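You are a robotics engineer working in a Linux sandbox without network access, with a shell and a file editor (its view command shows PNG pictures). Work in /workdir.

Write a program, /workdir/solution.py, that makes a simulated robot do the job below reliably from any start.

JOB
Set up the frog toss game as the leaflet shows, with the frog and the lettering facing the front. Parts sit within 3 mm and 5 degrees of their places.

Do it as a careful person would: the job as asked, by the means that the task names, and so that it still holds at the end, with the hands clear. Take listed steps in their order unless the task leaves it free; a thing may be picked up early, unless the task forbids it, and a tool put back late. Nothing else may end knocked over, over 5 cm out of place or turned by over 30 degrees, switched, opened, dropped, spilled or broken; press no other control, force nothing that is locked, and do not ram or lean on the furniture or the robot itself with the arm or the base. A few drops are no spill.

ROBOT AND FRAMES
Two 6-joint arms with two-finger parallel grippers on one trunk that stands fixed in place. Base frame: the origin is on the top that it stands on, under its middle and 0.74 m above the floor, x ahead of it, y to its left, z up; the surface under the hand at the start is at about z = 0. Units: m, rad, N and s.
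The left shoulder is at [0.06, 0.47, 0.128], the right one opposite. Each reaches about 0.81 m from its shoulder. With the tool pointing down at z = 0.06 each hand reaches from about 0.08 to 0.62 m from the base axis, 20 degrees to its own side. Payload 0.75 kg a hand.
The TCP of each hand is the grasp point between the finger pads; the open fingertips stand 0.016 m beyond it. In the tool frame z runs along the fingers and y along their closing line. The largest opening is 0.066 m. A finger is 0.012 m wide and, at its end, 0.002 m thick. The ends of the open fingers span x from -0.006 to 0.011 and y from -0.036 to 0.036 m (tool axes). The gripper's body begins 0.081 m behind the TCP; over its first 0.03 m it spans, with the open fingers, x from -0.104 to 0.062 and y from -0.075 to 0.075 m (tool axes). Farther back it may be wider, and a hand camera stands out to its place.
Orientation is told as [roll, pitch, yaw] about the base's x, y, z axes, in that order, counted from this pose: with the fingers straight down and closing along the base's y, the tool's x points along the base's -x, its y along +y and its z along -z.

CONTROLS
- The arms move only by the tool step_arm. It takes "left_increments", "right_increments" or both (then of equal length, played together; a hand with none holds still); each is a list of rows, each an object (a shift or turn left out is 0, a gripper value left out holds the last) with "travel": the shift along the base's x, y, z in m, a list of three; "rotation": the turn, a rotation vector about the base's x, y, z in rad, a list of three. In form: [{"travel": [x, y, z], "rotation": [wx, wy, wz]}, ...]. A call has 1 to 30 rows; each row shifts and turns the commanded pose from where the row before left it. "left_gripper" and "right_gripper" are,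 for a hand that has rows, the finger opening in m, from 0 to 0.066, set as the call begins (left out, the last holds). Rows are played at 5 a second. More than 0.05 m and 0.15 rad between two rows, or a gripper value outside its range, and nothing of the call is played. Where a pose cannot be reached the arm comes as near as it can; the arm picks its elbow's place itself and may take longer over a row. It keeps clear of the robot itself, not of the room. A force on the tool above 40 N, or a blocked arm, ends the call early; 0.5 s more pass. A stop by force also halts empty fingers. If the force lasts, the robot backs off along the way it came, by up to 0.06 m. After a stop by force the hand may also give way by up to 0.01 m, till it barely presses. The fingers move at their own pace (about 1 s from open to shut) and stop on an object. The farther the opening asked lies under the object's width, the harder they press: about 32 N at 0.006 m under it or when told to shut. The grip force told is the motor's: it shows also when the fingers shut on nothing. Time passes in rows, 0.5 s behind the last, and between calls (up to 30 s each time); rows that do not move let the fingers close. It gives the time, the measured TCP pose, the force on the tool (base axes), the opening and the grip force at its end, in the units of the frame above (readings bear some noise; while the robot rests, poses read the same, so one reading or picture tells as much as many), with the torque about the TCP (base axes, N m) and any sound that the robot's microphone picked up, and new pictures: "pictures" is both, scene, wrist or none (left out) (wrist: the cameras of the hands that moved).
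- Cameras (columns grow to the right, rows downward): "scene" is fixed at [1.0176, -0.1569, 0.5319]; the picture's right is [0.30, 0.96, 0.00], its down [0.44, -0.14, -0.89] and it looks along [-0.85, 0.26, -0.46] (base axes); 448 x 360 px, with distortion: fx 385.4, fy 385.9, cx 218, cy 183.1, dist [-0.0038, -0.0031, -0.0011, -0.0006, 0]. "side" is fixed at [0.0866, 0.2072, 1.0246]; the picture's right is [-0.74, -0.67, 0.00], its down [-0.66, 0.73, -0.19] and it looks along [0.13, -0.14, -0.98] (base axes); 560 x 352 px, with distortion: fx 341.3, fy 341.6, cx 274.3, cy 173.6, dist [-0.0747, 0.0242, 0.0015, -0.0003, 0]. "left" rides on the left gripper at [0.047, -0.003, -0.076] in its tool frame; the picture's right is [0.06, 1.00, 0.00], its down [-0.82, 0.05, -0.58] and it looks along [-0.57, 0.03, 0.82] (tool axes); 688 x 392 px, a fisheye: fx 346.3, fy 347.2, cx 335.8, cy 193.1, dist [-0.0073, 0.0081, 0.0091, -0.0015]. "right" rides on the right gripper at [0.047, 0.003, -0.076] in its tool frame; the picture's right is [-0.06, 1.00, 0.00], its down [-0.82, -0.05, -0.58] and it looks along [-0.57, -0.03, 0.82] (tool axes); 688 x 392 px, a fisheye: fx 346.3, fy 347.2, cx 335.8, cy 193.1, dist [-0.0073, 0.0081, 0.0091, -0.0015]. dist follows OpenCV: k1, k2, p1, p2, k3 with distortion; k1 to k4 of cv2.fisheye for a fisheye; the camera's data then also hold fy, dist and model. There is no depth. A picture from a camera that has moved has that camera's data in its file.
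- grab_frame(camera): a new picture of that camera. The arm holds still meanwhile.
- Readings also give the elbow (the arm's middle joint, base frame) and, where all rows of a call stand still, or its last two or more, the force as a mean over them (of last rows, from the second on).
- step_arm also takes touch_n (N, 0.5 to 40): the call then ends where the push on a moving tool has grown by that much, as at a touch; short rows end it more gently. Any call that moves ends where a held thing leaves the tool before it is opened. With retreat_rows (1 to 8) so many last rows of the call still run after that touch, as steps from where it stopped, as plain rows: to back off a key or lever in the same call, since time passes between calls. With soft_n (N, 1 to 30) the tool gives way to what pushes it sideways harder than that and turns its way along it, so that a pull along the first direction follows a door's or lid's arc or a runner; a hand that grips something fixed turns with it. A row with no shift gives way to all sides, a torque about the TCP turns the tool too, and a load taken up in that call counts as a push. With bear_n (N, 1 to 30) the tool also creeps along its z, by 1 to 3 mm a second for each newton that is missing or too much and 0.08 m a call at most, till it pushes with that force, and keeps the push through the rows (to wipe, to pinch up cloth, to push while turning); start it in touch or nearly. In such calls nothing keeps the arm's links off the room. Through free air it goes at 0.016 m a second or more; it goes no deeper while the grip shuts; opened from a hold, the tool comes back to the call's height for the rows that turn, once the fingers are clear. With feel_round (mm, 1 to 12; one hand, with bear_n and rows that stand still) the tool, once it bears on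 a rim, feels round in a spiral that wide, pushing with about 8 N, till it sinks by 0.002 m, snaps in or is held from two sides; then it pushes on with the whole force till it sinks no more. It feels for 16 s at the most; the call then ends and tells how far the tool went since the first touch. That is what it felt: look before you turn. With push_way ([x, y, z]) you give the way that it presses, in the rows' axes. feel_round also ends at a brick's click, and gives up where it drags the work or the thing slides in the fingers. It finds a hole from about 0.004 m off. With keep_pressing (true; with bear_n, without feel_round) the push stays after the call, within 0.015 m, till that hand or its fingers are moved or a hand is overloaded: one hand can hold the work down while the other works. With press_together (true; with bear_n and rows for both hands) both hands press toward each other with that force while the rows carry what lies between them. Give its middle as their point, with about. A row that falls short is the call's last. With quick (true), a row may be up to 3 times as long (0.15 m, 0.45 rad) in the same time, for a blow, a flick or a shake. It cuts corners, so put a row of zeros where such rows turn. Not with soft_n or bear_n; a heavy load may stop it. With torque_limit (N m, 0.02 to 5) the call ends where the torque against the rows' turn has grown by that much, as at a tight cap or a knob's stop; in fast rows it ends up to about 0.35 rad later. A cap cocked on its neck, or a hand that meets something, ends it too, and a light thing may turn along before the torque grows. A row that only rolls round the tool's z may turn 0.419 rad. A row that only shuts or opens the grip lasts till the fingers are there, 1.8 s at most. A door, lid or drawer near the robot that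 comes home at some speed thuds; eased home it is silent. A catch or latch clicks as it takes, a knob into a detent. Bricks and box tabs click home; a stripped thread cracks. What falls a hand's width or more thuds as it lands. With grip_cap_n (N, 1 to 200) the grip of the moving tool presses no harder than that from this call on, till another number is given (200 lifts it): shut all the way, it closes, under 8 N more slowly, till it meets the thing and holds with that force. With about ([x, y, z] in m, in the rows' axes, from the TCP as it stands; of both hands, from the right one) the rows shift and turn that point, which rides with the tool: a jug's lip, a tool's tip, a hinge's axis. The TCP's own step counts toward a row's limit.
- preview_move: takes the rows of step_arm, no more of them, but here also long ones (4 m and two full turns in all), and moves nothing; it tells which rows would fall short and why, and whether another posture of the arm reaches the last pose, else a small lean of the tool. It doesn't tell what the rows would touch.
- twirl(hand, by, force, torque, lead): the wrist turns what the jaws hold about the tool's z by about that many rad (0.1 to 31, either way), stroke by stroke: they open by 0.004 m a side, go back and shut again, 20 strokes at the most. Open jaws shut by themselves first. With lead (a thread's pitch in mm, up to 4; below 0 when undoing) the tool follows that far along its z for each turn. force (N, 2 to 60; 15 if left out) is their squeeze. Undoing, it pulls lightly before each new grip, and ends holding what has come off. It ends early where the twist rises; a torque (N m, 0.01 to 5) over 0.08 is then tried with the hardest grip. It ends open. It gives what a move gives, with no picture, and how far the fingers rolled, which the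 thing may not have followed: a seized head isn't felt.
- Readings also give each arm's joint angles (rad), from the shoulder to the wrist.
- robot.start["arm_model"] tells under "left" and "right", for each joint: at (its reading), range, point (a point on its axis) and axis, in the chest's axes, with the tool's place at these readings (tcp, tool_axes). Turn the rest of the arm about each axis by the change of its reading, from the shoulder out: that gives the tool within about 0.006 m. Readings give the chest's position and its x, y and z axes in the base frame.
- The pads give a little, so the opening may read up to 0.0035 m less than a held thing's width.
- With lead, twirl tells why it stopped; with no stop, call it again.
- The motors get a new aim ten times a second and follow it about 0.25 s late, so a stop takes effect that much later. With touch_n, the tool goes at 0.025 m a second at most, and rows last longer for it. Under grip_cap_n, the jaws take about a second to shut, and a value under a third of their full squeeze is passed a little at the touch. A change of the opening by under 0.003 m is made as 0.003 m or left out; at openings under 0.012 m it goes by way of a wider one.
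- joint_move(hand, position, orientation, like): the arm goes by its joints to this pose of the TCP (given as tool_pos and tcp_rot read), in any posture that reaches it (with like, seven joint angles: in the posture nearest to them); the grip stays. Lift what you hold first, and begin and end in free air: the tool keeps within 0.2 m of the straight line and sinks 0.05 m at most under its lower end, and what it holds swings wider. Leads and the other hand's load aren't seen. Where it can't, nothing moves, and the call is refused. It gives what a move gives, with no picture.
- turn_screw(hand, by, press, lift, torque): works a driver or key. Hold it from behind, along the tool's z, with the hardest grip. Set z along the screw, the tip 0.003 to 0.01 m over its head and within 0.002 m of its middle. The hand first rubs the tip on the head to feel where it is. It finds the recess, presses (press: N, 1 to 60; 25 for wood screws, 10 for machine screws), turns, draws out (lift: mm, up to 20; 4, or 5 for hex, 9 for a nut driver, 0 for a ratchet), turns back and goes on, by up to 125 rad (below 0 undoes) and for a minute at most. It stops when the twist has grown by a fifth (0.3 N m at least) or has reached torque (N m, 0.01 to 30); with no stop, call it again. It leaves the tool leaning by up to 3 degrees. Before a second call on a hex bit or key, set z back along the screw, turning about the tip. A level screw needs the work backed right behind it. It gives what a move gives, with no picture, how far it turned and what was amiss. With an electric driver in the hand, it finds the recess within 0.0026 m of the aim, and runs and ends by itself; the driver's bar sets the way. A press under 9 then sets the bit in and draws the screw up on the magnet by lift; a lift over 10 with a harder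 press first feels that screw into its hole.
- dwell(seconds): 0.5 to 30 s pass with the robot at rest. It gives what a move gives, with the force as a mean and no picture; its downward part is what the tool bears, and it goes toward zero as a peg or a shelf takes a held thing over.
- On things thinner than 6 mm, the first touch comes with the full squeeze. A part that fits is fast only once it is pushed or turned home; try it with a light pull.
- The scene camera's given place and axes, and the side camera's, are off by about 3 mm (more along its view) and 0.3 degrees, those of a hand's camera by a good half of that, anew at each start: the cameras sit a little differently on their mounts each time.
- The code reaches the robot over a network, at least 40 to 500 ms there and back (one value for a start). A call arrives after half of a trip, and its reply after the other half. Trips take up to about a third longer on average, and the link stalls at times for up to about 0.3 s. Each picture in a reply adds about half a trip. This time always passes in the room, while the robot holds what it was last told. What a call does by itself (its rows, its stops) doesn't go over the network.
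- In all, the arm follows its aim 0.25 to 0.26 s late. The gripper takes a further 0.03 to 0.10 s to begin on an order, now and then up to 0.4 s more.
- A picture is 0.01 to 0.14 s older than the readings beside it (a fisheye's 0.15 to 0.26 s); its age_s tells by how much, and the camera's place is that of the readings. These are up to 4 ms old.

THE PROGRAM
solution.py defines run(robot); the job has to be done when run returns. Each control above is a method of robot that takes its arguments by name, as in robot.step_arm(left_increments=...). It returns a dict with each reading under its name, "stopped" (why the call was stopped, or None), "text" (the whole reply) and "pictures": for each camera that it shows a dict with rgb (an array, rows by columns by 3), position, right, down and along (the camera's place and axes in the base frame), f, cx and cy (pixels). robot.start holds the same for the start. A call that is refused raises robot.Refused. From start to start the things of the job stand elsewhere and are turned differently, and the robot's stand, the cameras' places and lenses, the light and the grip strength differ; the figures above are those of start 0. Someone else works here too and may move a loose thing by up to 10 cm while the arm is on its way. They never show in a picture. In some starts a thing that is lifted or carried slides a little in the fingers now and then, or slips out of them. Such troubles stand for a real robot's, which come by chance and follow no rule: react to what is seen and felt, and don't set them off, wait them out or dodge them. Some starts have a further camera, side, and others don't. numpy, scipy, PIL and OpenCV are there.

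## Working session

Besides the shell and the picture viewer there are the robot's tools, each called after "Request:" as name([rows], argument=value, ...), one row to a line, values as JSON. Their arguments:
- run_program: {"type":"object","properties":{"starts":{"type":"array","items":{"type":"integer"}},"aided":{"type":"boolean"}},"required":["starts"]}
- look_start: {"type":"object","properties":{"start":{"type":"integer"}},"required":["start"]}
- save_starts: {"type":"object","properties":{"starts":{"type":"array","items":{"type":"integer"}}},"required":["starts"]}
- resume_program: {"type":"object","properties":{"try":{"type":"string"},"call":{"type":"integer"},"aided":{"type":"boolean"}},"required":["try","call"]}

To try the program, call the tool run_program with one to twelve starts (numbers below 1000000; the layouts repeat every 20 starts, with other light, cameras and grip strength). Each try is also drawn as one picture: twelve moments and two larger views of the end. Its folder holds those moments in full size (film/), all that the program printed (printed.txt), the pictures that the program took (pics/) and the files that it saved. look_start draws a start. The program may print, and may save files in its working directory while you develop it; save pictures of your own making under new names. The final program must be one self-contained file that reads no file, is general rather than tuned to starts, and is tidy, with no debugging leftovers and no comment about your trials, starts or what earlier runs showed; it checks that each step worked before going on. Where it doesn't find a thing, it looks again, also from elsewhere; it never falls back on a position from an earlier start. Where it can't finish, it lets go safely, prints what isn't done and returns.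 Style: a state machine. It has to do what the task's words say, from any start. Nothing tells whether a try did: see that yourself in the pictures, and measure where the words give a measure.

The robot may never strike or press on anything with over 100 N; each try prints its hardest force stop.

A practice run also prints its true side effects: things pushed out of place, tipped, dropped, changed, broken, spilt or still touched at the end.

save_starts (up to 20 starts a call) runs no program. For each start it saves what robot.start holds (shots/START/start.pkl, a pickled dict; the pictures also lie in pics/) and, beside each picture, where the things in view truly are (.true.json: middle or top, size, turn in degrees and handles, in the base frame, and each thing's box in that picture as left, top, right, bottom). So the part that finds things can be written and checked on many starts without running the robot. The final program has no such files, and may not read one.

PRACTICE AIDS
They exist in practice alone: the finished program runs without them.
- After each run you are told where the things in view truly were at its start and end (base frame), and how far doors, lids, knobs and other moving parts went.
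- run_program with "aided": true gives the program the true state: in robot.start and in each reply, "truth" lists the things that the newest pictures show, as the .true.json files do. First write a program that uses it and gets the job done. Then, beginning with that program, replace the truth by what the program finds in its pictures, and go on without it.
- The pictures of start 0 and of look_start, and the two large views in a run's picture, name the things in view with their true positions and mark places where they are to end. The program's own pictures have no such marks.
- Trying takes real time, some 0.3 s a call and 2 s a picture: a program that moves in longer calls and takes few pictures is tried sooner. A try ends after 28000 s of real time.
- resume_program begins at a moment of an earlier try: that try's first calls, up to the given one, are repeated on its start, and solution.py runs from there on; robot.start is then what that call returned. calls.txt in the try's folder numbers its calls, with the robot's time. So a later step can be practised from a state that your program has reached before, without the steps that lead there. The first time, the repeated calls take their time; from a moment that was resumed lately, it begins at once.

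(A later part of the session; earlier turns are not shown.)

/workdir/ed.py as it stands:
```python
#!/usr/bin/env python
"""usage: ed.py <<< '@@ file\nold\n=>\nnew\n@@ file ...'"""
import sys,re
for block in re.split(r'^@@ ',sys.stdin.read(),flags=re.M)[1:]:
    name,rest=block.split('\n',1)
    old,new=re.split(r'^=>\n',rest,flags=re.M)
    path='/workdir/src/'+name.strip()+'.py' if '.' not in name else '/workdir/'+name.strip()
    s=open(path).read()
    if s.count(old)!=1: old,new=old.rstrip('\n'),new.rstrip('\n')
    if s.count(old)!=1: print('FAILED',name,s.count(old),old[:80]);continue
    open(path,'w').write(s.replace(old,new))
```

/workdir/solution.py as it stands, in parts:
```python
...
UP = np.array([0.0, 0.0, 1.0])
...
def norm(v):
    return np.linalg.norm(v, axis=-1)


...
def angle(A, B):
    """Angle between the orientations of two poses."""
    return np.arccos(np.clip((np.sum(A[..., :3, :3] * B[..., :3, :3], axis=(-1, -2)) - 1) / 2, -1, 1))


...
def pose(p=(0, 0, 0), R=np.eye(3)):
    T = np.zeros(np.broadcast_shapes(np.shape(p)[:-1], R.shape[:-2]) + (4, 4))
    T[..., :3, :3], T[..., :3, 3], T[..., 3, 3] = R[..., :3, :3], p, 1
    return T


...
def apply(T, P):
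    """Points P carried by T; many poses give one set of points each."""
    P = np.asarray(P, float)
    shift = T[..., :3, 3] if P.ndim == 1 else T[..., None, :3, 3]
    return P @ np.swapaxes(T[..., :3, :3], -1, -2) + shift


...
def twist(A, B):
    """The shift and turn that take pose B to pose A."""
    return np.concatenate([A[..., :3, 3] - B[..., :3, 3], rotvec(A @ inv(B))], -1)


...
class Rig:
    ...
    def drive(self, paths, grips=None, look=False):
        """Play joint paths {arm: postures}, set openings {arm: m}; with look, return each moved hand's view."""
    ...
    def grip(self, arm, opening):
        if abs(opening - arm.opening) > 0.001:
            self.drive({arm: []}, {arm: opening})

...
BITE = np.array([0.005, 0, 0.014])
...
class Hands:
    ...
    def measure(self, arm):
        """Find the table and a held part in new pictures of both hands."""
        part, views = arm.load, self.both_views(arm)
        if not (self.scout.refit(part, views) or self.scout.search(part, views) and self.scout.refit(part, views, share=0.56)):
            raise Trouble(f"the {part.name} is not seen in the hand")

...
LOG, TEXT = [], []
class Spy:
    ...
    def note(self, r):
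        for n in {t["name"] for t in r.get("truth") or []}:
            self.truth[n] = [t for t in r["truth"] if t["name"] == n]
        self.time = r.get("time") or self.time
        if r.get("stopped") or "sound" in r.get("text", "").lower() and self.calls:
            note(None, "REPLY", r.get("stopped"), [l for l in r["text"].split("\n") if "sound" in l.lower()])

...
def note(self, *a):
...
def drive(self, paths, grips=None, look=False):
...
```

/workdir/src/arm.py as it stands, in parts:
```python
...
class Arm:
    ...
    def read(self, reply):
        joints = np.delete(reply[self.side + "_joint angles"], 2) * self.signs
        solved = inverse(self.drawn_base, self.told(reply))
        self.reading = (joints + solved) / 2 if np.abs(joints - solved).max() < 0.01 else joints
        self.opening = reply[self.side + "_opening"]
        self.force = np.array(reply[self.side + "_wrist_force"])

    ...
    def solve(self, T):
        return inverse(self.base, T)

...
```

```bash
cd /workdir && ./ed.py <<'E'
@@ hands
            miss = rig.settle(arm, G @ pose(-back * UP), tolerance, BITE, 4)
        rig.grip(arm, 0)
        rig.note("closed", part.name, miss, choice.width, arm.opening, 1000 * twist(arm.tool, G))
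=>
            rig.settle(arm, G @ pose(-back * UP), tolerance, BITE)
        rig.grip(arm, 0)
        rig.note("closed", part.name, choice.width, arm.opening, 1000 * twist(arm.tool, G))
@@ rig
    def settle(self, arm, T, tolerance, point=(0, 0, 0), tries=6):
        """Nudge the joints until a point of the tool is within a tolerance of where pose T puts it."""
        q = arm.solve(T)
        for attempt in range(tries + 1):
            miss = max(norm(apply(T, point) - apply(arm.tool, point)), 0.08 * angle(T, arm.tool))
            if miss < tolerance or attempt == tries:
                return miss
            arm.trim += 0.6 * np.clip(arm.goal - arm.q, -0.02, 0.02) * np.abs(arm.way)
            self.drive({arm: [q]})
=>
    def settle(self, arm, T, tolerance, point):
        """Nudge the joints, a few times at most, until a point of the tool is within a tolerance of where pose T puts it."""
        for _ in range(4):
            if max(norm(apply(T, point) - apply(arm.tool, point)), 0.08 * angle(T, arm.tool)) < tolerance:
                break
            arm.trim += 0.6 * np.clip(arm.goal - arm.q, -0.02, 0.02) * np.abs(arm.way)
            self.drive({arm: [arm.solve(T)]})
@@ hands
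        def show(tag):
            miss = (apply(part.T, part.feet) - apply(place(), part.feet)) @ self.table.T[:3, :3]
            rig.note(tag, 1000 * miss.ravel(), 1000 * twist(part.T, place())[3:], "F", arm.force)

        self.measure(arm)
        show("above")
=>
        self.measure(arm)
        rig.note("above", part, place(), arm)
@@ hands
            show("probe")
=>
            rig.note("probe", part, place(), arm)
@@ hands
        show("down")
=>
        rig.note("down", part, place(), arm)
@@ arm
        self.force = np.array(reply[self.side + "_wrist_force"])
=>
@@ x_dev
    TEXT.append("%4.0f c%d p%d "
=>
    if a[0] in ("above", "probe", "down"):
        tag, part, place, arm = a
        miss = (apply(part.T, part.feet) - apply(place, part.feet)) @ self.room.things["game table"].T[:3, :3]
        a = (tag, 1000 * miss.ravel(), 1000 * twist(part.T, place)[3:], "F", SPY.force[arm.side])
    TEXT.append("%4.0f c%d p%d "
@@ x_dev
        self.time = r.get("time") or self.time
=>
        self.time = r.get("time") or self.time
        if "left_wrist_force" in r:
            self.force = {s: np.array(r[s + "_wrist_force"]) for s in ("left", "right")}
E
grep -n "settle(" src/*.py; grep -n "\.force" src/*.py; cat dg.py
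cat > build.sh <<'E'
#!/bin/bash
# usage: build.sh extra modules...   (no extra modules: the plain program, without the note lines)
cd /workdir/src
out=""
for m in kin cam body fit shapes search arm room rig survey parts plan scout hands job "$@"; do out="$out $m.py"; done
if [ $# -eq 0 ]; then cat $out | grep -v 'rig\.note(' > ../solution.py; else cat $out > ../solution.py; fi
python -c "import ast;ast.parse(open('/workdir/solution.py').read())"
E
./build.sh; grep -n "note" solution.py; wc solution.py; sed -n '/def read(self, reply)/,/def lose_aim/p' src/arm.py
```

```text
src/hands.py:25:            rig.settle(arm, G @ pose(-back * UP), tolerance, BITE)
src/rig.py:149:    def settle(self, arm, T, tolerance, point):
src/x_dev.py:19:            self.force = {s: np.array(r[s + "_wrist_force"]) for s in ("left", "right")}
src/x_dev.py:44:        a = (tag, 1000 * miss.ravel(), 1000 * twist(part.T, place)[3:], "F", SPY.force[arm.side])
# digest of notes: python dg.py 019
import sys,glob,re,collections,numpy as np
probes=collections.defaultdict(list);low=[];placed=collections.defaultdict(list);closed=[];F=[]
for f in sorted(glob.glob('runs/%s_start*/notes.txt'%sys.argv[1])):
    s=f.split('start')[1].split('/')[0];L=open(f).read().split('\n');n=0;state='';drop=False;ev=[]
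    for i,l in enumerate(L):
        w=l.split()
        if len(w)<4 or not w[0].isdigit():
            if l.strip(): ev.append('   !'+l[:120])
            continue
        k=w[3]
        if k=='STATE':
            if state=='insert' and w[4]=='release': probes[w[-1]].append(n)
            if state=='inspect' and w[4]=='choose' and 'finish' not in L[i+1]: ev.append(f'  {w[2]} inspect doubts')
            state=w[4];n=0
        if k=='probe': n+=1
        if k in('probe','down'): F.append((np.linalg.norm([float(x) for x in l.split('F [')[1][:-1].split()]),s,w[2]))
        if k=='DROP': drop=True
        if k=='TROUBLE':
            if not drop: ev.append(f'  {w[2]} {state}: '+' '.join(w[4:])[:90])
            drop=False
        if k=='refit':
            j=next(j for j in range(4,9) if w[j][0].isdigit());sh=float(w[j])
            if sh<.68: low.append(f'{s}:{w[2][1:]}:{w[j-1]}:{state}:{sh:.2f}')
        if k=='table' and float(w[4])<.55 and sum(map(int,re.search(r'\[(.*?)\]',l)[1].split()))>10: low.append(f'{s}:{w[2][1:]}:table:{w[4]}')
        if k=='closed':
            j=next(j for j in range(4,9) if w[j][0].isdigit());closed.append((float(w[j])*1e3,s,w[2],w[j-1]))
        if k=='placed': v=np.array([float(x) for x in re.search(r'\[(.*?)\]',l)[1].split()]);placed[l.split('[')[0].split()[-1]].append((np.linalg.norm(v[:3]),np.linalg.norm(v[3:])))
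    print(s,'t',L[-2].split()[0],*ev,sep='\n' if len(ev)>2 else ' ')
print('probes',{k:np.bincount(v).tolist() for k,v in probes.items()})
print('placed',{k:np.max(v,0).round(1).tolist() for k,v in placed.items()})
print('closed',[(round(c[0],1),*c[1:]) for c in sorted(closed)[::-1][:4]]);print('F',[(round(float(c[0])),*c[1:]) for c in sorted(F)[::-1][:5]]);print('low',*low[:40])
1263:        """Take note of a thing's pose, also in the hand that holds it."""
2249:        """Whether the hand that holds the part should put it in; notes which way round, and how wide to open."""
  2403  15027 117578 solution.py
    def read(self, reply):
        joints = np.delete(reply[self.side + "_joint angles"], 2) * self.signs
        solved = inverse(self.drawn_base, self.told(reply))
        self.reading = (joints + solved) / 2 if np.abs(joints - solved).max() < 0.01 else joints
        self.opening = reply[self.side + "_opening"]

    def lose_aim(self):
```

Request:
run_program(starts=[100,101,106,107])

```text
start 100: the program ran to its end; ended at 881 s after 370 calls; force stops 0; side effects: none; picture: runs/020_start100/film.png
truly, at the start (base frame, m): game table middle [0.277, 0.105, 0.031], turned -74.0 degrees; back wall middle [0.32, 0.41, 0.083], turned 0.0 degrees; side wall middle [0.317, 0.36, 0.062], turned 0.0 degrees; side wall middle [0.317, 0.31, 0.062], turned 0.0 degrees; brass frog middle [0.451, -0.199, 0.024], turned 91.0 degrees; hoop middle [0.34, -0.277, 0.038], turned -98.0 degrees; hoop middle [0.256, -0.265, 0.038], turned -98.0 degrees; mill stand middle [0.253, -0.149, 0.037], turned 110.0 degrees; mill wheel middle [0.168, -0.209, 0.023], turned -145.0 degrees; target board middle [0.257, -0.222, 0.015], turned -98.0 degrees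; frog game leaflet middle [0.604, 0.072, 0.133], turned -94.0 degrees; wall board middle [0.32, 0.36, 0.021], turned -90.0 degrees
truly, at the end (base frame, m): game table middle [0.277, 0.105, 0.031], turned -74.0 degrees; back wall middle [0.377, 0.134, 0.118], turned -74.0 degrees; side wall middle [0.31, -0.017, 0.097], turned 16.0 degrees; side wall middle [0.239, 0.225, 0.097], turned 16.0 degrees; brass frog middle [0.318, 0.117, 0.08], turned -74.0 degrees; hoop middle [0.253, 0.016, 0.077], turned -74.0 degrees; hoop middle [0.209, 0.167, 0.077], turned 106.0 degrees; mill stand middle [0.231, 0.092, 0.078], turned 106.0 degrees; mill wheel middle [0.231, 0.091, 0.098], turned 16.0 degrees; wall board middle [0.32, 0.36, 0.021], turned -90.0 degrees; target board middle [0.26, -0.219, 0.015], turned -99.0 degrees
Trouble: no free way for the right hand
Trouble: the second hoop slipped out of the right hand
The frog toss game is set up.

start 101: the program ran to its end; ended at 825 s after 357 calls; force stops 0; side effects: none; picture: runs/020_start101/film.png
truly, at the start (base frame, m): game table middle [0.329, 0.01, 0.031], turned -84.0 degrees; back wall middle [0.382, 0.314, 0.083], turned -3.0 degrees; side wall middle [0.376, 0.264, 0.062], turned -3.0 degrees; side wall middle [0.373, 0.215, 0.062], turned -3.0 degrees; brass frog middle [0.51, -0.185, 0.021], turned -149.0 degrees; hoop middle [0.44, -0.336, 0.038], turned -89.0 degrees; hoop middle [0.355, -0.337, 0.038], turned -89.0 degrees; mill stand middle [0.27, -0.197, 0.034], turned -88.0 degrees; mill wheel middle [0.259, -0.297, 0.023], turned 124.0 degrees; target board middle [0.349, -0.295, 0.015], turned -89.0 degrees; wall board middle [0.379, 0.264, 0.021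], turned -93.0 degrees; frog game leaflet middle [0.65, 0.009, 0.133], turned -92.0 degrees
truly, at the end (base frame, m): game table middle [0.329, 0.01, 0.031], turned -84.0 degrees; back wall middle [0.433, 0.022, 0.118], turned -84.0 degrees; side wall middle [0.339, -0.115, 0.097], turned 6.0 degrees; side wall middle [0.313, 0.136, 0.097], turned 6.0 degrees; brass frog middle [0.372, 0.015, 0.08], turned -84.0 degrees; hoop middle [0.289, -0.072, 0.077], turned 96.0 degrees; hoop middle [0.273, 0.083, 0.077], turned 96.0 degrees; mill stand middle [0.282, 0.006, 0.078], turned 96.0 degrees; mill wheel middle [0.281, 0.007, 0.098], turned 6.0 degrees; target board middle [0.349, -0.295, 0.015], turned -89.0 degrees; wall board middle [0.379, 0.264, 0.021], turned -93.0 degrees
The frog toss game is set up.

start 106: the program ran to its end; ended at 942 s after 370 calls; force stops 0; side effects: none; picture: runs/020_start106/film.png
truly, at the start (base frame, m): game table middle [0.249, 0.065, 0.031], turned -3.0 degrees; back wall middle [0.28, 0.36, 0.083], turned 6.0 degrees; side wall middle [0.282, 0.31, 0.062], turned 6.0 degrees; side wall middle [0.287, 0.26, 0.062], turned 6.0 degrees; brass frog middle [0.329, -0.198, 0.047], turned -86.0 degrees; hoop middle [0.338, -0.283, 0.038], turned -86.0 degrees; hoop middle [0.253, -0.289, 0.038], turned -86.0 degrees; mill stand middle [0.166, -0.135, 0.034], turned -80.0 degrees; mill wheel middle [0.155, -0.254, 0.023], turned -128.0 degrees; target board middle [0.245, -0.247, 0.015], turned -86.0 degrees; frog game leaflet middle [0.559, 0.08, 0.133], turned -87.0 degrees; wall board middle [0.285, 0.31, 0.021], turned -84.0 degrees
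truly, at the end (base frame, m): game table middle [0.249, 0.065, 0.031], turned -3.0 degrees; back wall middle [0.255, 0.169, 0.118], turned -3.0 degrees; side wall middle [0.124, 0.068, 0.097], turned 87.0 degrees; side wall middle [0.375, 0.055, 0.097], turned 87.0 degrees; brass frog middle [0.251, 0.108, 0.08], turned -3.0 degrees; hoop middle [0.325, 0.012, 0.077], turned -3.0 degrees; hoop middle [0.169, 0.021, 0.077], turned -3.0 degrees; mill stand middle [0.247, 0.016, 0.078], turned 177.0 degrees; mill wheel middle [0.247, 0.017, 0.098], turned -93.0 degrees; wall board middle [0.285, 0.311, 0.021], turned -84.0 degrees; target board middle [0.244, -0.248, 0.015], turned -86.0 degrees
Trouble: the mill stand is not seen in the hand
Trouble: the mill stand was not found
Trouble: the mill stand was not found
The frog toss game is set up.

start 107: the program ran to its end; ended at 693 s after 334 calls; force stops 0; side effects: none; picture: runs/020_start107/film.png
truly, at the start (base frame, m): game table middle [0.32, 0.088, 0.031], turned 173.0 degrees; back wall middle [0.366, 0.395, 0.083], turned 12.0 degrees; side wall middle [0.374, 0.346, 0.062], turned 12.0 degrees; side wall middle [0.384, 0.297, 0.062], turned 12.0 degrees; brass frog middle [0.471, -0.073, 0.021], turned 82.0 degrees; hoop middle [0.42, -0.244, 0.038], turned -96.0 degrees; hoop middle [0.336, -0.235, 0.038], turned -96.0 degrees; mill stand middle [0.331, -0.123, 0.036], turned -88.0 degrees; mill wheel middle [0.246, -0.182, 0.023], turned 129.0 degrees; target board middle [0.335, -0.191, 0.015], turned -96.0 degrees; wall board middle [0.377, 0.346, 0.021], turned -78.0 degrees; frog game leaflet middle [0.656, 0.051, 0.133], turned -91.0 degrees
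truly, at the end (base frame, m): game table middle [0.32, 0.088, 0.031], turned 173.0 degrees; back wall middle [0.307, -0.015, 0.118], turned 173.0 degrees; side wall middle [0.195, 0.106, 0.097], turned -97.0 degrees; side wall middle [0.445, 0.076, 0.097], turned -97.0 degrees; brass frog middle [0.314, 0.045, 0.08], turned 173.0 degrees; hoop middle [0.403, 0.126, 0.077], turned -7.0 degrees; hoop middle [0.248, 0.145, 0.077], turned -7.0 degrees; mill stand middle [0.326, 0.136, 0.078], turned 173.0 degrees; mill wheel middle [0.326, 0.136, 0.098], turned -97.0 degrees; wall board middle [0.377, 0.346, 0.021], turned -78.0 degrees; target board middle [0.335, -0.193, 0.015], turned -96.0 degrees
The frog toss game is set up.
```

```bash
cd /workdir && ls runs/020_start100 runs/020_start100/film | head -50; cat runs/020_start100/printed.txt | head; tail -5 runs/020_start100/calls.txt | cut -c1-300
```

```text
runs/020_start100:
calls.txt
film
film.png
pics
printed.txt
solution.py

runs/020_start100/film:
00_0s.png
01_29s.png
02_83s.png
03_108s.png
04_146s.png
05_217s.png
06_273s.png
07_390s.png
08_484s.png
09_600s.png
10_829s.png
11_881s.png
Trouble: no free way for the right hand
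Trouble: the second hoop slipped out of the right hand
The frog toss game is set up.
366 865.2 s step_arm
367 869.7 s step_arm
368 873.7 s step_arm
369 877.0 s step_arm
370 881.0 s step_arm
```

View /workdir/runs/020_start106/film.png

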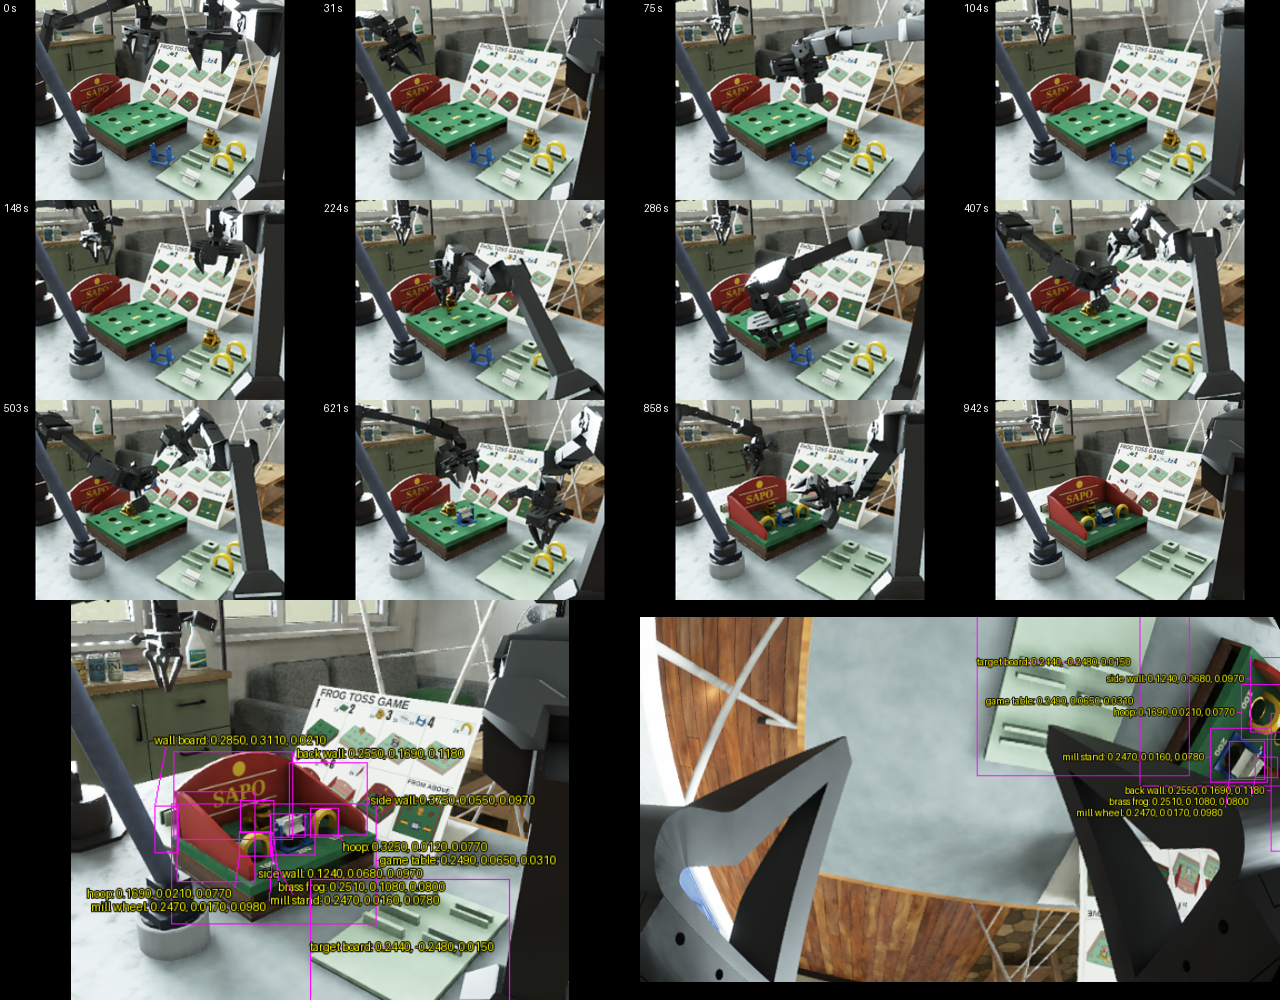

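```bash
cd /workdir && cp solution.py /tmp/plain_020.py && rm -rf /tmp/src_020 && cp -r src /tmp/src_020 && sed -i "s/if k=='closed':/if k=='closed' and '[' in l:/; s/j=next(j for j in range(4,9) if w\[j\]\[0\].isdigit());closed.append((float(w\[j\])\*1e3,s,w\[2\],w\[j-1\]))/j=next(j for j in range(4,9) if w[j][0].isdigit());closed.append((np.linalg.norm([float(x) for x in l.split('[')[1].split()[:3]]),s,w[2],w[j-1]))/" dg.py && python dg.py 019 | tail -6 | cut -c1-300 && ./build.sh x_dev; df -h /workdir | tail -1; du -sh runs
```

```text
39 t 736
probes {'frog': [0, 0, 7, 1], 'stand': [0, 0, 5, 2, 0, 1], 'wheel': [0, 0, 7, 0, 0, 1], 'hoop': [0, 0, 11, 3, 1, 1], 'wall': [0, 0, 20, 2, 2]}
placed {'frog': [1.5, 46.8], 'stand': [0.8, 8.2], 'wheel': [1.2, 257.0], 'hoop': [1.6, 63.9], 'wall': [1.3, 15.7]}
closed [(np.float64(3.3), '36', 'p114', 'hoop'), (np.float64(3.0), '35', 'p42', 'stand'), (np.float64(2.8), '28', 'p45', 'stand'), (np.float64(2.8), '35', 'p21', 'frog')]
F [(26, '36', 'p148'), (25, '36', 'p179'), (24, '39', 'p27'), (24, '36', 'p146'), (24, '36', 'p181')]
low 28:39:frog:insert:0.66 28:131:wall:pick:0.63 28:138:wall:pick:0.67 28:193:stand:inspect:0.62 29:55:wheel:find:0.34 29:58:wheel:find:0.08 34:66:wheel:find:0.29 36:39:frog:insert:0.65 36:72:wheel:find:0.36 37:52:wheel:find:0.38 37:55:wheel:find:0.22 37:58:wheel:find:0.23 37:61:wheel:find:0.21 37:1
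/dev/vda        252G  7.4G   74G  10% /
5.7G	runs
```

Request:
run_program(starts=[106,100,110,111,112,113], aided=true)

```text
start 106: the program ran to its end; ended at 763 s after 328 calls; force stops 0; side effects: none; picture: runs/021_start106/film.png
truly, at the start (base frame, m): game table middle [0.249, 0.065, 0.031], turned -3.0 degrees; back wall middle [0.28, 0.36, 0.083], turned 6.0 degrees; side wall middle [0.282, 0.31, 0.062], turned 6.0 degrees; side wall middle [0.287, 0.26, 0.062], turned 6.0 degrees; brass frog middle [0.329, -0.198, 0.047], turned -86.0 degrees; hoop middle [0.338, -0.283, 0.038], turned -86.0 degrees; hoop middle [0.253, -0.289, 0.038], turned -86.0 degrees; mill stand middle [0.166, -0.135, 0.034], turned -80.0 degrees; mill wheel middle [0.155, -0.254, 0.023], turned -128.0 degrees; target board middle [0.245, -0.247, 0.015], turned -86.0 degrees; frog game leaflet middle [0.559, 0.08, 0.133], turned -87.0 degrees; wall board middle [0.285, 0.31, 0.021], turned -84.0 degrees
truly, at the end (base frame, m): game table middle [0.249, 0.065, 0.031], turned -3.0 degrees; back wall middle [0.255, 0.169, 0.118], turned -3.0 degrees; side wall middle [0.124, 0.068, 0.097], turned 87.0 degrees; side wall middle [0.375, 0.055, 0.097], turned 87.0 degrees; brass frog middle [0.252, 0.108, 0.08], turned -3.0 degrees; hoop middle [0.324, 0.012, 0.077], turned -3.0 degrees; hoop middle [0.169, 0.021, 0.077], turned -3.0 degrees; mill stand middle [0.247, 0.016, 0.078], turned -3.0 degrees; mill wheel middle [0.247, 0.016, 0.098], turned 87.0 degrees; wall board middle [0.285, 0.311, 0.021], turned -84.0 degrees; target board middle [0.243, -0.249, 0.015], turned -86.0 degrees
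The frog toss game is set up.
time 763 cpu 82 calls 328 pictures 168

start 100: the program ran to its end; ended at 775 s after 369 calls; force stops 0; side effects: none; picture: runs/021_start100/film.png
truly, at the start (base frame, m): game table middle [0.277, 0.105, 0.031], turned -74.0 degrees; back wall middle [0.32, 0.41, 0.083], turned 0.0 degrees; side wall middle [0.317, 0.36, 0.062], turned 0.0 degrees; side wall middle [0.317, 0.31, 0.062], turned 0.0 degrees; brass frog middle [0.451, -0.199, 0.024], turned 91.0 degrees; hoop middle [0.34, -0.277, 0.038], turned -98.0 degrees; hoop middle [0.256, -0.265, 0.038], turned -98.0 degrees; mill stand middle [0.253, -0.149, 0.037], turned 110.0 degrees; mill wheel middle [0.168, -0.209, 0.023], turned -145.0 degrees; target board middle [0.257, -0.222, 0.015], turned -98.0 degrees; frog game leaflet middle [0.604, 0.072, 0.133], turned -94.0 degrees; wall board middle [0.32, 0.36, 0.021], turned -90.0 degrees
truly, at the end (base frame, m): game table middle [0.277, 0.105, 0.031], turned -74.0 degrees; back wall middle [0.377, 0.134, 0.118], turned -74.0 degrees; side wall middle [0.31, -0.016, 0.097], turned 16.0 degrees; side wall middle [0.239, 0.225, 0.097], turned 16.0 degrees; brass frog middle [0.318, 0.117, 0.08], turned -74.0 degrees; hoop middle [0.253, 0.017, 0.077], turned -74.0 degrees; hoop middle [0.209, 0.167, 0.077], turned 106.0 degrees; mill stand middle [0.231, 0.092, 0.078], turned 106.0 degrees; mill wheel middle [0.231, 0.093, 0.098], turned -164.0 degrees; wall board middle [0.32, 0.36, 0.021], turned -90.0 degrees; target board middle [0.257, -0.22, 0.015], turned -99.0 degrees
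The frog toss game is set up.
time 775 cpu 58 calls 369 pictures 168

start 110: the program ran to its end; ended at 824 s after 332 calls; force stops 0; side effects: none; picture: runs/021_start110/film.png
truly, at the start (base frame, m): game table middle [0.35, 0.048, 0.031], turned -85.0 degrees; back wall middle [0.311, 0.349, 0.083], turned -2.0 degrees; side wall middle [0.307, 0.299, 0.062], turned -2.0 degrees; side wall middle [0.305, 0.249, 0.062], turned -2.0 degrees; brass frog middle [0.443, -0.155, 0.036], turned -94.0 degrees; hoop middle [0.405, -0.296, 0.038], turned -88.0 degrees; hoop middle [0.32, -0.299, 0.038], turned -88.0 degrees; mill stand middle [0.267, -0.129, 0.02], turned -1.0 degrees; mill wheel middle [0.224, -0.26, 0.023], turned 120.0 degrees; target board middle [0.313, -0.256, 0.015], turned -88.0 degrees; wall board middle [0.31, 0.299, 0.021], turned -92.0 degrees; frog game leaflet middle [0.613, 0.032, 0.133], turned -90.0 degrees
truly, at the end (base frame, m): game table middle [0.35, 0.048, 0.031], turned -85.0 degrees; back wall middle [0.454, 0.058, 0.118], turned -85.0 degrees; side wall middle [0.359, -0.078, 0.097], turned 5.0 degrees; side wall middle [0.335, 0.173, 0.097], turned 6.0 degrees; brass frog middle [0.393, 0.053, 0.08], turned -85.0 degrees; hoop middle [0.309, -0.034, 0.077], turned 96.0 degrees; hoop middle [0.295, 0.121, 0.077], turned 96.0 degrees; mill stand middle [0.302, 0.044, 0.078], turned 96.0 degrees; mill wheel middle [0.302, 0.045, 0.098], turned -174.0 degrees; wall board middle [0.31, 0.299, 0.021], turned -92.0 degrees; target board middle [0.313, -0.256, 0.015], turned -88.0 degrees
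The frog toss game is set up.
time 824 cpu 62 calls 332 pictures 156

start 111: the program ran to its end; ended at 1053 s after 426 calls; force stops 2, the hardest at 40 N; side effects: none; picture: runs/021_start111/film.png
truly, at the start (base frame, m): game table middle [0.375, 0.031, 0.031], turned -70.0 degrees; back wall middle [0.362, 0.363, 0.083], turned -5.0 degrees; side wall middle [0.355, 0.314, 0.062], turned -5.0 degrees; side wall middle [0.351, 0.264, 0.062], turned -5.0 degrees; brass frog middle [0.532, -0.245, 0.024], turned 76.0 degrees; hoop middle [0.438, -0.308, 0.038], turned -92.0 degrees; hoop middle [0.353, -0.306, 0.038], turned -92.0 degrees; mill stand middle [0.35, -0.221, 0.041], turned -92.0 degrees; mill wheel middle [0.259, -0.26, 0.023], turned 163.0 degrees; target board middle [0.349, -0.263, 0.015], turned -92.0 degrees; wall board middle [0.358, 0.313, 0.021], turned -95.0 degrees; frog game leaflet middle [0.665, 0.101, 0.133], turned -92.0 degrees
truly, at the end (base frame, m): game table middle [0.375, 0.031, 0.031], turned -70.0 degrees; back wall middle [0.473, 0.066, 0.118], turned -70.0 degrees; side wall middle [0.415, -0.089, 0.097], turned 20.0 degrees; side wall middle [0.33, 0.149, 0.097], turned 20.0 degrees; brass frog middle [0.415, 0.045, 0.08], turned -70.0 degrees; hoop middle [0.356, -0.059, 0.077], turned 110.0 degrees; hoop middle [0.304, 0.088, 0.077], turned 110.0 degrees; mill stand middle [0.33, 0.014, 0.078], turned 110.0 degrees; mill wheel middle [0.329, 0.014, 0.098], turned 20.0 degrees; wall board middle [0.358, 0.313, 0.021], turned -95.0 degrees; target board middle [0.349, -0.263, 0.015], turned -92.0 degrees
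Trouble: stopped in row 21 (right hand): the force on the tool passed its limit at 40 N (the readings are from after the stop); the commanded pose is now the measured one
Trouble: stopped in row 8 (right hand): the force on the tool passed its limit at 40 N (the readings are from after the stop); the commanded pose is now the measured one
Trouble: no free way for the right hand
Trouble: the right hand can't move straight there
Trouble: left hand out of reach, approached as far as the arm can: row 14 (row 14: joint 5 at its end (1 is at the shoulder); short by 0.009 m and 0.035 rad)
The frog toss game is set up.
time 1053 cpu 83 calls 426 pictures 182

start 112: the program ran to its end; ended at 1057 s after 383 calls; force stops 0; side effects: none; picture: runs/021_start112/film.png
truly, at the start (base frame, m): game table middle [0.282, 0.004, 0.031], turned -172.0 degrees; back wall middle [0.332, 0.295, 0.083], turned 1.0 degrees; side wall middle [0.33, 0.245, 0.062], turned 1.0 degrees; side wall middle [0.331, 0.195, 0.062], turned 1.0 degrees; brass frog middle [0.439, -0.151, 0.021], turned 96.0 degrees; hoop middle [0.397, -0.33, 0.038], turned -91.0 degrees; hoop middle [0.312, -0.328, 0.038], turned -91.0 degrees; mill stand middle [0.283, -0.15, 0.02], turned -171.0 degrees; mill wheel middle [0.218, -0.283, 0.023], turned 119.0 degrees; target board middle [0.308, -0.285, 0.015], turned -91.0 degrees; wall board middle [0.333, 0.245, 0.021], turned -89.0 degrees; frog game leaflet middle [0.62, 0.023, 0.133], turned -89.0 degrees
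truly, at the end (base frame, m): game table middle [0.282, 0.004, 0.031], turned -172.0 degrees; back wall middle [0.297, -0.098, 0.118], turned -172.0 degrees; side wall middle [0.282, 0.145, 0.055], turned -12.0 degrees; side wall middle [0.331, 0.195, 0.062], turned 1.0 degrees; brass frog middle [0.288, -0.038, 0.08], turned -172.0 degrees; hoop middle [0.198, 0.041, 0.077], turned -172.0 degrees; hoop middle [0.352, 0.063, 0.077], turned -172.0 degrees; mill stand middle [0.275, 0.052, 0.078], turned 8.0 degrees; mill wheel middle [0.274, 0.051, 0.098], turned 98.0 degrees; target board middle [0.306, -0.286, 0.015], turned -91.0 degrees; wall board middle [0.333, 0.245, 0.021], turned -89.0 degrees
Trouble: the mill wheel is not seen in the hand
Trouble: the mill wheel slipped out of the right hand
Trouble: the first hoop slipped out of the right hand
Trouble: the second hoop slipped out of the right hand
Trouble: the second hoop slipped out of the right hand
Trouble: the first side wall slipped out of the left hand
Trouble: there is no way to take the first side wall
Trouble: there is no way to take the first side wall
Trouble: there is no way to take the first side wall
Trouble: there is no way to take the first side wall
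Trouble: there is no way to take the first side wall
Trouble: there is no way to take the first side wall
Trouble: there is no way to take the first side wall
Trouble: there is no way to take the first side wall
Trouble: there is no way to take the first side wall
Trouble: there is no way to take the first side wall
Trouble: there is no way to take the first side wall
Not done: first side wall, second side wall
time 1057 cpu 108 calls 383 pictures 185

start 113: the program ran to its end; ended at 674 s after 330 calls; force stops 0; side effects: none; picture: runs/021_start113/film.png
truly, at the start (base frame, m): game table middle [0.268, 0.054, 0.031], turned 82.0 degrees; back wall middle [0.28, 0.363, 0.083], turned 0.0 degrees; side wall middle [0.277, 0.313, 0.062], turned 0.0 degrees; side wall middle [0.277, 0.263, 0.062], turned 0.0 degrees; brass frog middle [0.336, -0.241, 0.047], turned -96.0 degrees; hoop middle [0.328, -0.326, 0.038], turned -96.0 degrees; hoop middle [0.244, -0.316, 0.038], turned -96.0 degrees; mill stand middle [0.236, -0.204, 0.04], turned 158.0 degrees; mill wheel middle [0.154, -0.263, 0.023], turned -137.0 degrees; frog game leaflet middle [0.562, 0.076, 0.133], turned -92.0 degrees; target board middle [0.244, -0.273, 0.015], turned -96.0 degrees; wall board middle [0.28, 0.313, 0.021], turned -90.0 degrees
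truly, at the end (base frame, m): game table middle [0.268, 0.054, 0.031], turned 82.0 degrees; back wall middle [0.164, 0.069, 0.118], turned 82.0 degrees; side wall middle [0.253, -0.071, 0.097], turned 172.0 degrees; side wall middle [0.288, 0.179, 0.097], turned 172.0 degrees; brass frog middle [0.225, 0.06, 0.08], turned 83.0 degrees; hoop middle [0.305, -0.03, 0.077], turned -98.0 degrees; hoop middle [0.326, 0.125, 0.077], turned -98.0 degrees; mill stand middle [0.315, 0.047, 0.078], turned -98.0 degrees; mill wheel middle [0.315, 0.047, 0.098], turned 172.0 degrees; wall board middle [0.28, 0.313, 0.021], turned -90.0 degrees; target board middle [0.243, -0.273, 0.015], turned -96.0 degrees
Trouble: the mill wheel is no longer where it was
The frog toss game is set up.
time 674 cpu 60 calls 330 pictures 164
```

```bash
cd /workdir; python dg.py 021 | cut -c1-400 | head -60; cat lg.py
```

```text
100 t 771
106 t 752
110 t 816
111
t
1046
  p145 pick: stopped in row 21 (right hand): the force on the tool passed its limit at 40 N (the readin
  p145 recover: stopped in row 8 (right hand): the force on the tool passed its limit at 40 N (the reading
  p145 offer: no free way for the right hand
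  p145 recover: the right hand can't move straight there
  p145 offer: left hand out of reach, approached as far as the arm can: row 14 (row 14: joint 5 at its e
112
t
1051
  p73 insert: the mill wheel is not seen in the hand
  p76 carry: the mill wheel slipped out of the right hand
  p111 insert: the first hoop slipped out of the right hand
  p121 pick: the second hoop slipped out of the right hand
  p129 carry: the second hoop slipped out of the right hand
  p158 carry: the first side wall slipped out of the left hand
  p163 pick: there is no way to take the first side wall
  p165 pick: there is no way to take the first side wall
  p167 pick: there is no way to take the first side wall
  p169 pick: there is no way to take the first side wall
  p171 pick: there is no way to take the first side wall
  p173 pick: there is no way to take the first side wall
  p175 pick: there is no way to take the first side wall
  p177 pick: there is no way to take the first side wall
  p179 pick: there is no way to take the first side wall
  p181 pick: there is no way to take the first side wall
  p183 pick: there is no way to take the first side wall
113 t 668   p55 pick: the mill wheel is no longer where it was
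probes {'frog': [0, 1, 3, 2], 'stand': [0, 0, 6], 'wheel': [0, 0, 2, 3, 0, 0, 1], 'hoop': [0, 0, 4, 5, 1], 'wall': [0, 0, 10, 4, 1, 0, 0, 0, 0, 1]}
placed {'frog': [2.5, 40.4], 'stand': [0.5, 10.6], 'wheel': [1.8, 256.8], 'hoop': [0.8, 10.2], 'wall': [1.8, 43.7]}
closed [(np.float64(6.7), '100', 'p26', 'frog'), (np.float64(2.5), '110', 'p74', 'hoop'), (np.float64(2.2), '106', 'p151', 'wall'), (np.float64(2.1), '110', 'p124', 'wall')]
F [(21, '111', 'p158'), (21, '111', 'p156'), (20, '113', 'p125'), (19, '113', 'p142'), (19, '100', 'p140')]
low 106:63:wheel:find:0.65 106:63:wheel:find:0.65 106:66:wheel:find:0.05 110:43:stand:pick:0.60 111:32:frog:pick:0.53 111:54:frog:release:0.66 112:73:wheel:insert:0.45 112:76:wheel:find:0.38 112:95:wheel:insert:0.68 112:97:wheel:insert:0.67 113:58:wheel:find:0.15
# tools for the logs of x_dev runs
from off import *
import sys,time
exec(''.join(open('/workdir/src/'+f+'.py').read() for f in ('parts','plan','scout','hands','job')))
Rig.note=lambda *a:None
def openlog(d):
    if not os.path.isdir(d): d=sorted(glob.glob(f'runs/*{d}'))[-1]
    D=pickle.load(open(d+'/log.pkl','rb'));job=Job(Fake(D["start"]));job.room=job.rig.room;job.room.fixed.pop('unseen')
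    for a,o,b,m in zip(job.rig.arms,D['offset'],D['base'],D['mount']): a.offset,a.base,a.mount=o,b,m
    job.D=D;return job
def at(job,k):
    d=job.D['log'][k];rig=job.rig
    for n,T in d['things'].items(): job.room.things[n].T=T
    for a,q,o,l in zip(rig.arms,d['q'],d['openings'],d['load']):
        a.reading=q-a.offset;a.goal=a.q;a.opening=o;a.load=l and job.room.things[l]
        if l: a.grasp=inv(a.load.T)@a.tool;a.width=o
    v=rig.view(rig.arms[d['side']=='right'],cv2.imdecode(d['jpg'],1));v.tag=d['tag'];return v
def snap(v,reaches=(8,5,3,3)):
    "correct the camera by the table"
    v.doubt=spread(.002,.008);F=fit(TABLE,v.room['game table'][1],spread(1e-5,1e-5),[v],'game table',reaches);v.camera=F.cameras[0];v.doubt=F.covariance[6:,6:];return v
if __name__=='__main__':
    # lg.py run scale cols size k k k ... ; size 0 = whole picture
    job=openlog(sys.argv[1]);sc=float(sys.argv[2]);size=int(sys.argv[4]);ims=[]
    for k in sys.argv[5:]:
        bare=k.endswith('b');k=int(k.rstrip('b'));v=at(job,k);name=' '.join(v.tag.split()[1:]);t=job.room.things.get(name)
        ok=t is not None and t.T is not None
        im=draw(v,[(t.body,t.T,name)] if ok and not bare else [],sc,t.centre if ok and size else None,size,gamma=.8)
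        cv2.putText(im,f'{k}{v.tag} {v.arm.side[0]}',(3,12),0,.45,(0,255,255),1);ims.append(im)
    mont(ims,'v/a.png',cols=int(sys.argv[3]))
```

View /workdir/runs/021_start112/film.png

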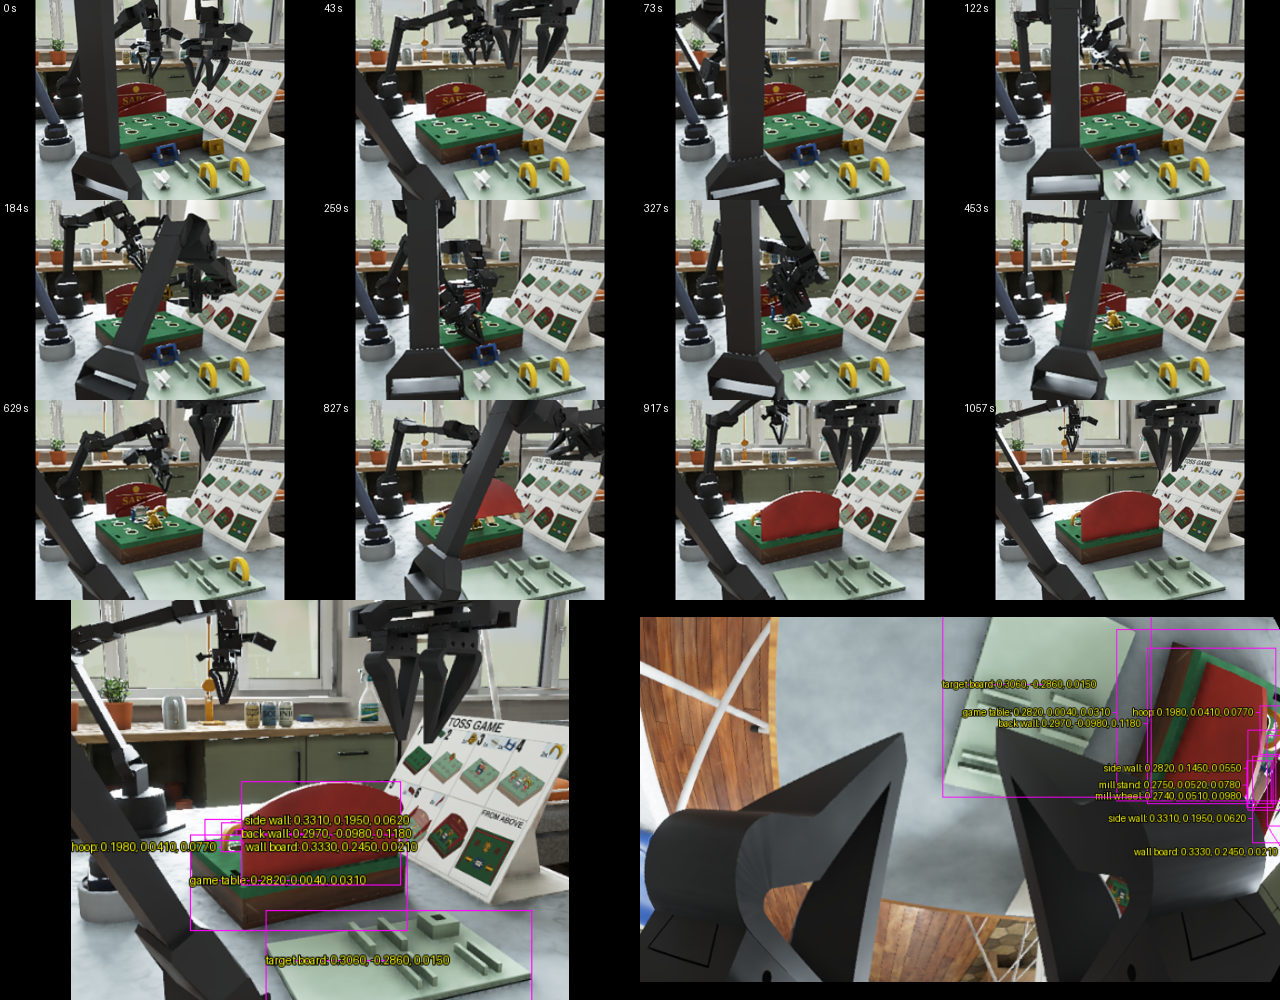

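```bash
cd /workdir && grep -n "p15[5-9]\|p16[0-5]" runs/021_start112/notes.txt | cut -c1-200 | head -40; python lg.py 021_start112 0.9 2 0 157 159 161 162
```

```text
263: 885 c338 p156 refit first side wall 0.924 [34 87] [38 93] [-0.5 0.3 -0.4 0.7 3.0 0.4]
264: 885 c338 p156 STATE pick first side wall
265: 885 c338 p156 choice left 0.009 0.029 1.13 [12.0 0.0 42.8] [0.0 0.0 -1.0]
266: 891 c340 p157 refit first side wall 0.867 [67 35 87] [84 41 93] [0.8 0.4 -0.5 0.5 -0.5 1.1]
267: 900 c349 p157 closed first side wall 0.009 0.0081 [-0.4 0.1 -1.4 -1.2 -0.2 1.3]
268: 902 c351 p158 refit first side wall 0.681 [49] [72] [-0.9 0.7 -18.6 8.6 121.4 -1.1]
269: 902 c351 p158 STATE carry first side wall
270: 902 c351 p158 placing 0.629
271: 914 c353 p158 REPLY stopped in row 15 (left hand): the held thing left the tool; the commanded pose is now the measured one 
272: 914 c353 p158 TROUBLE the first side wall slipped out of the left hand
273: 914 c353 p158 STATE recover first side wall
274: 917 c354 p158 STATE find first side wall
275: 930 c358 p161 search first side wall 0.906 [132 137 157] [273.0 148.1 56.4] [2.3 8.3 5.0]
276: 942 c360 p163 refit first side wall 0.883 [119  78] [132  91] [1.5 -0.1 -1.4 0.0 2.4 -2.2]
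277: 942 c360 p163 STATE pick first side wall
278: 942 c360 p163 TROUBLE there is no way to take the first side wall
279: 942 c360 p163 STATE recover first side wall
280: 942 c360 p163 STATE find first side wall
281: 950 c362 p165 refit first side wall 0.927 [91 86] [99 92] [-0.4 0.2 -0.2 -0.2 4.3 -1.4]
282: 950 c362 p165 STATE pick first side wall
283: 950 c362 p165 TROUBLE there is no way to take the first side wall
284: 950 c362 p165 STATE recover first side wall
285: 950 c362 p165 STATE find first side wall
```

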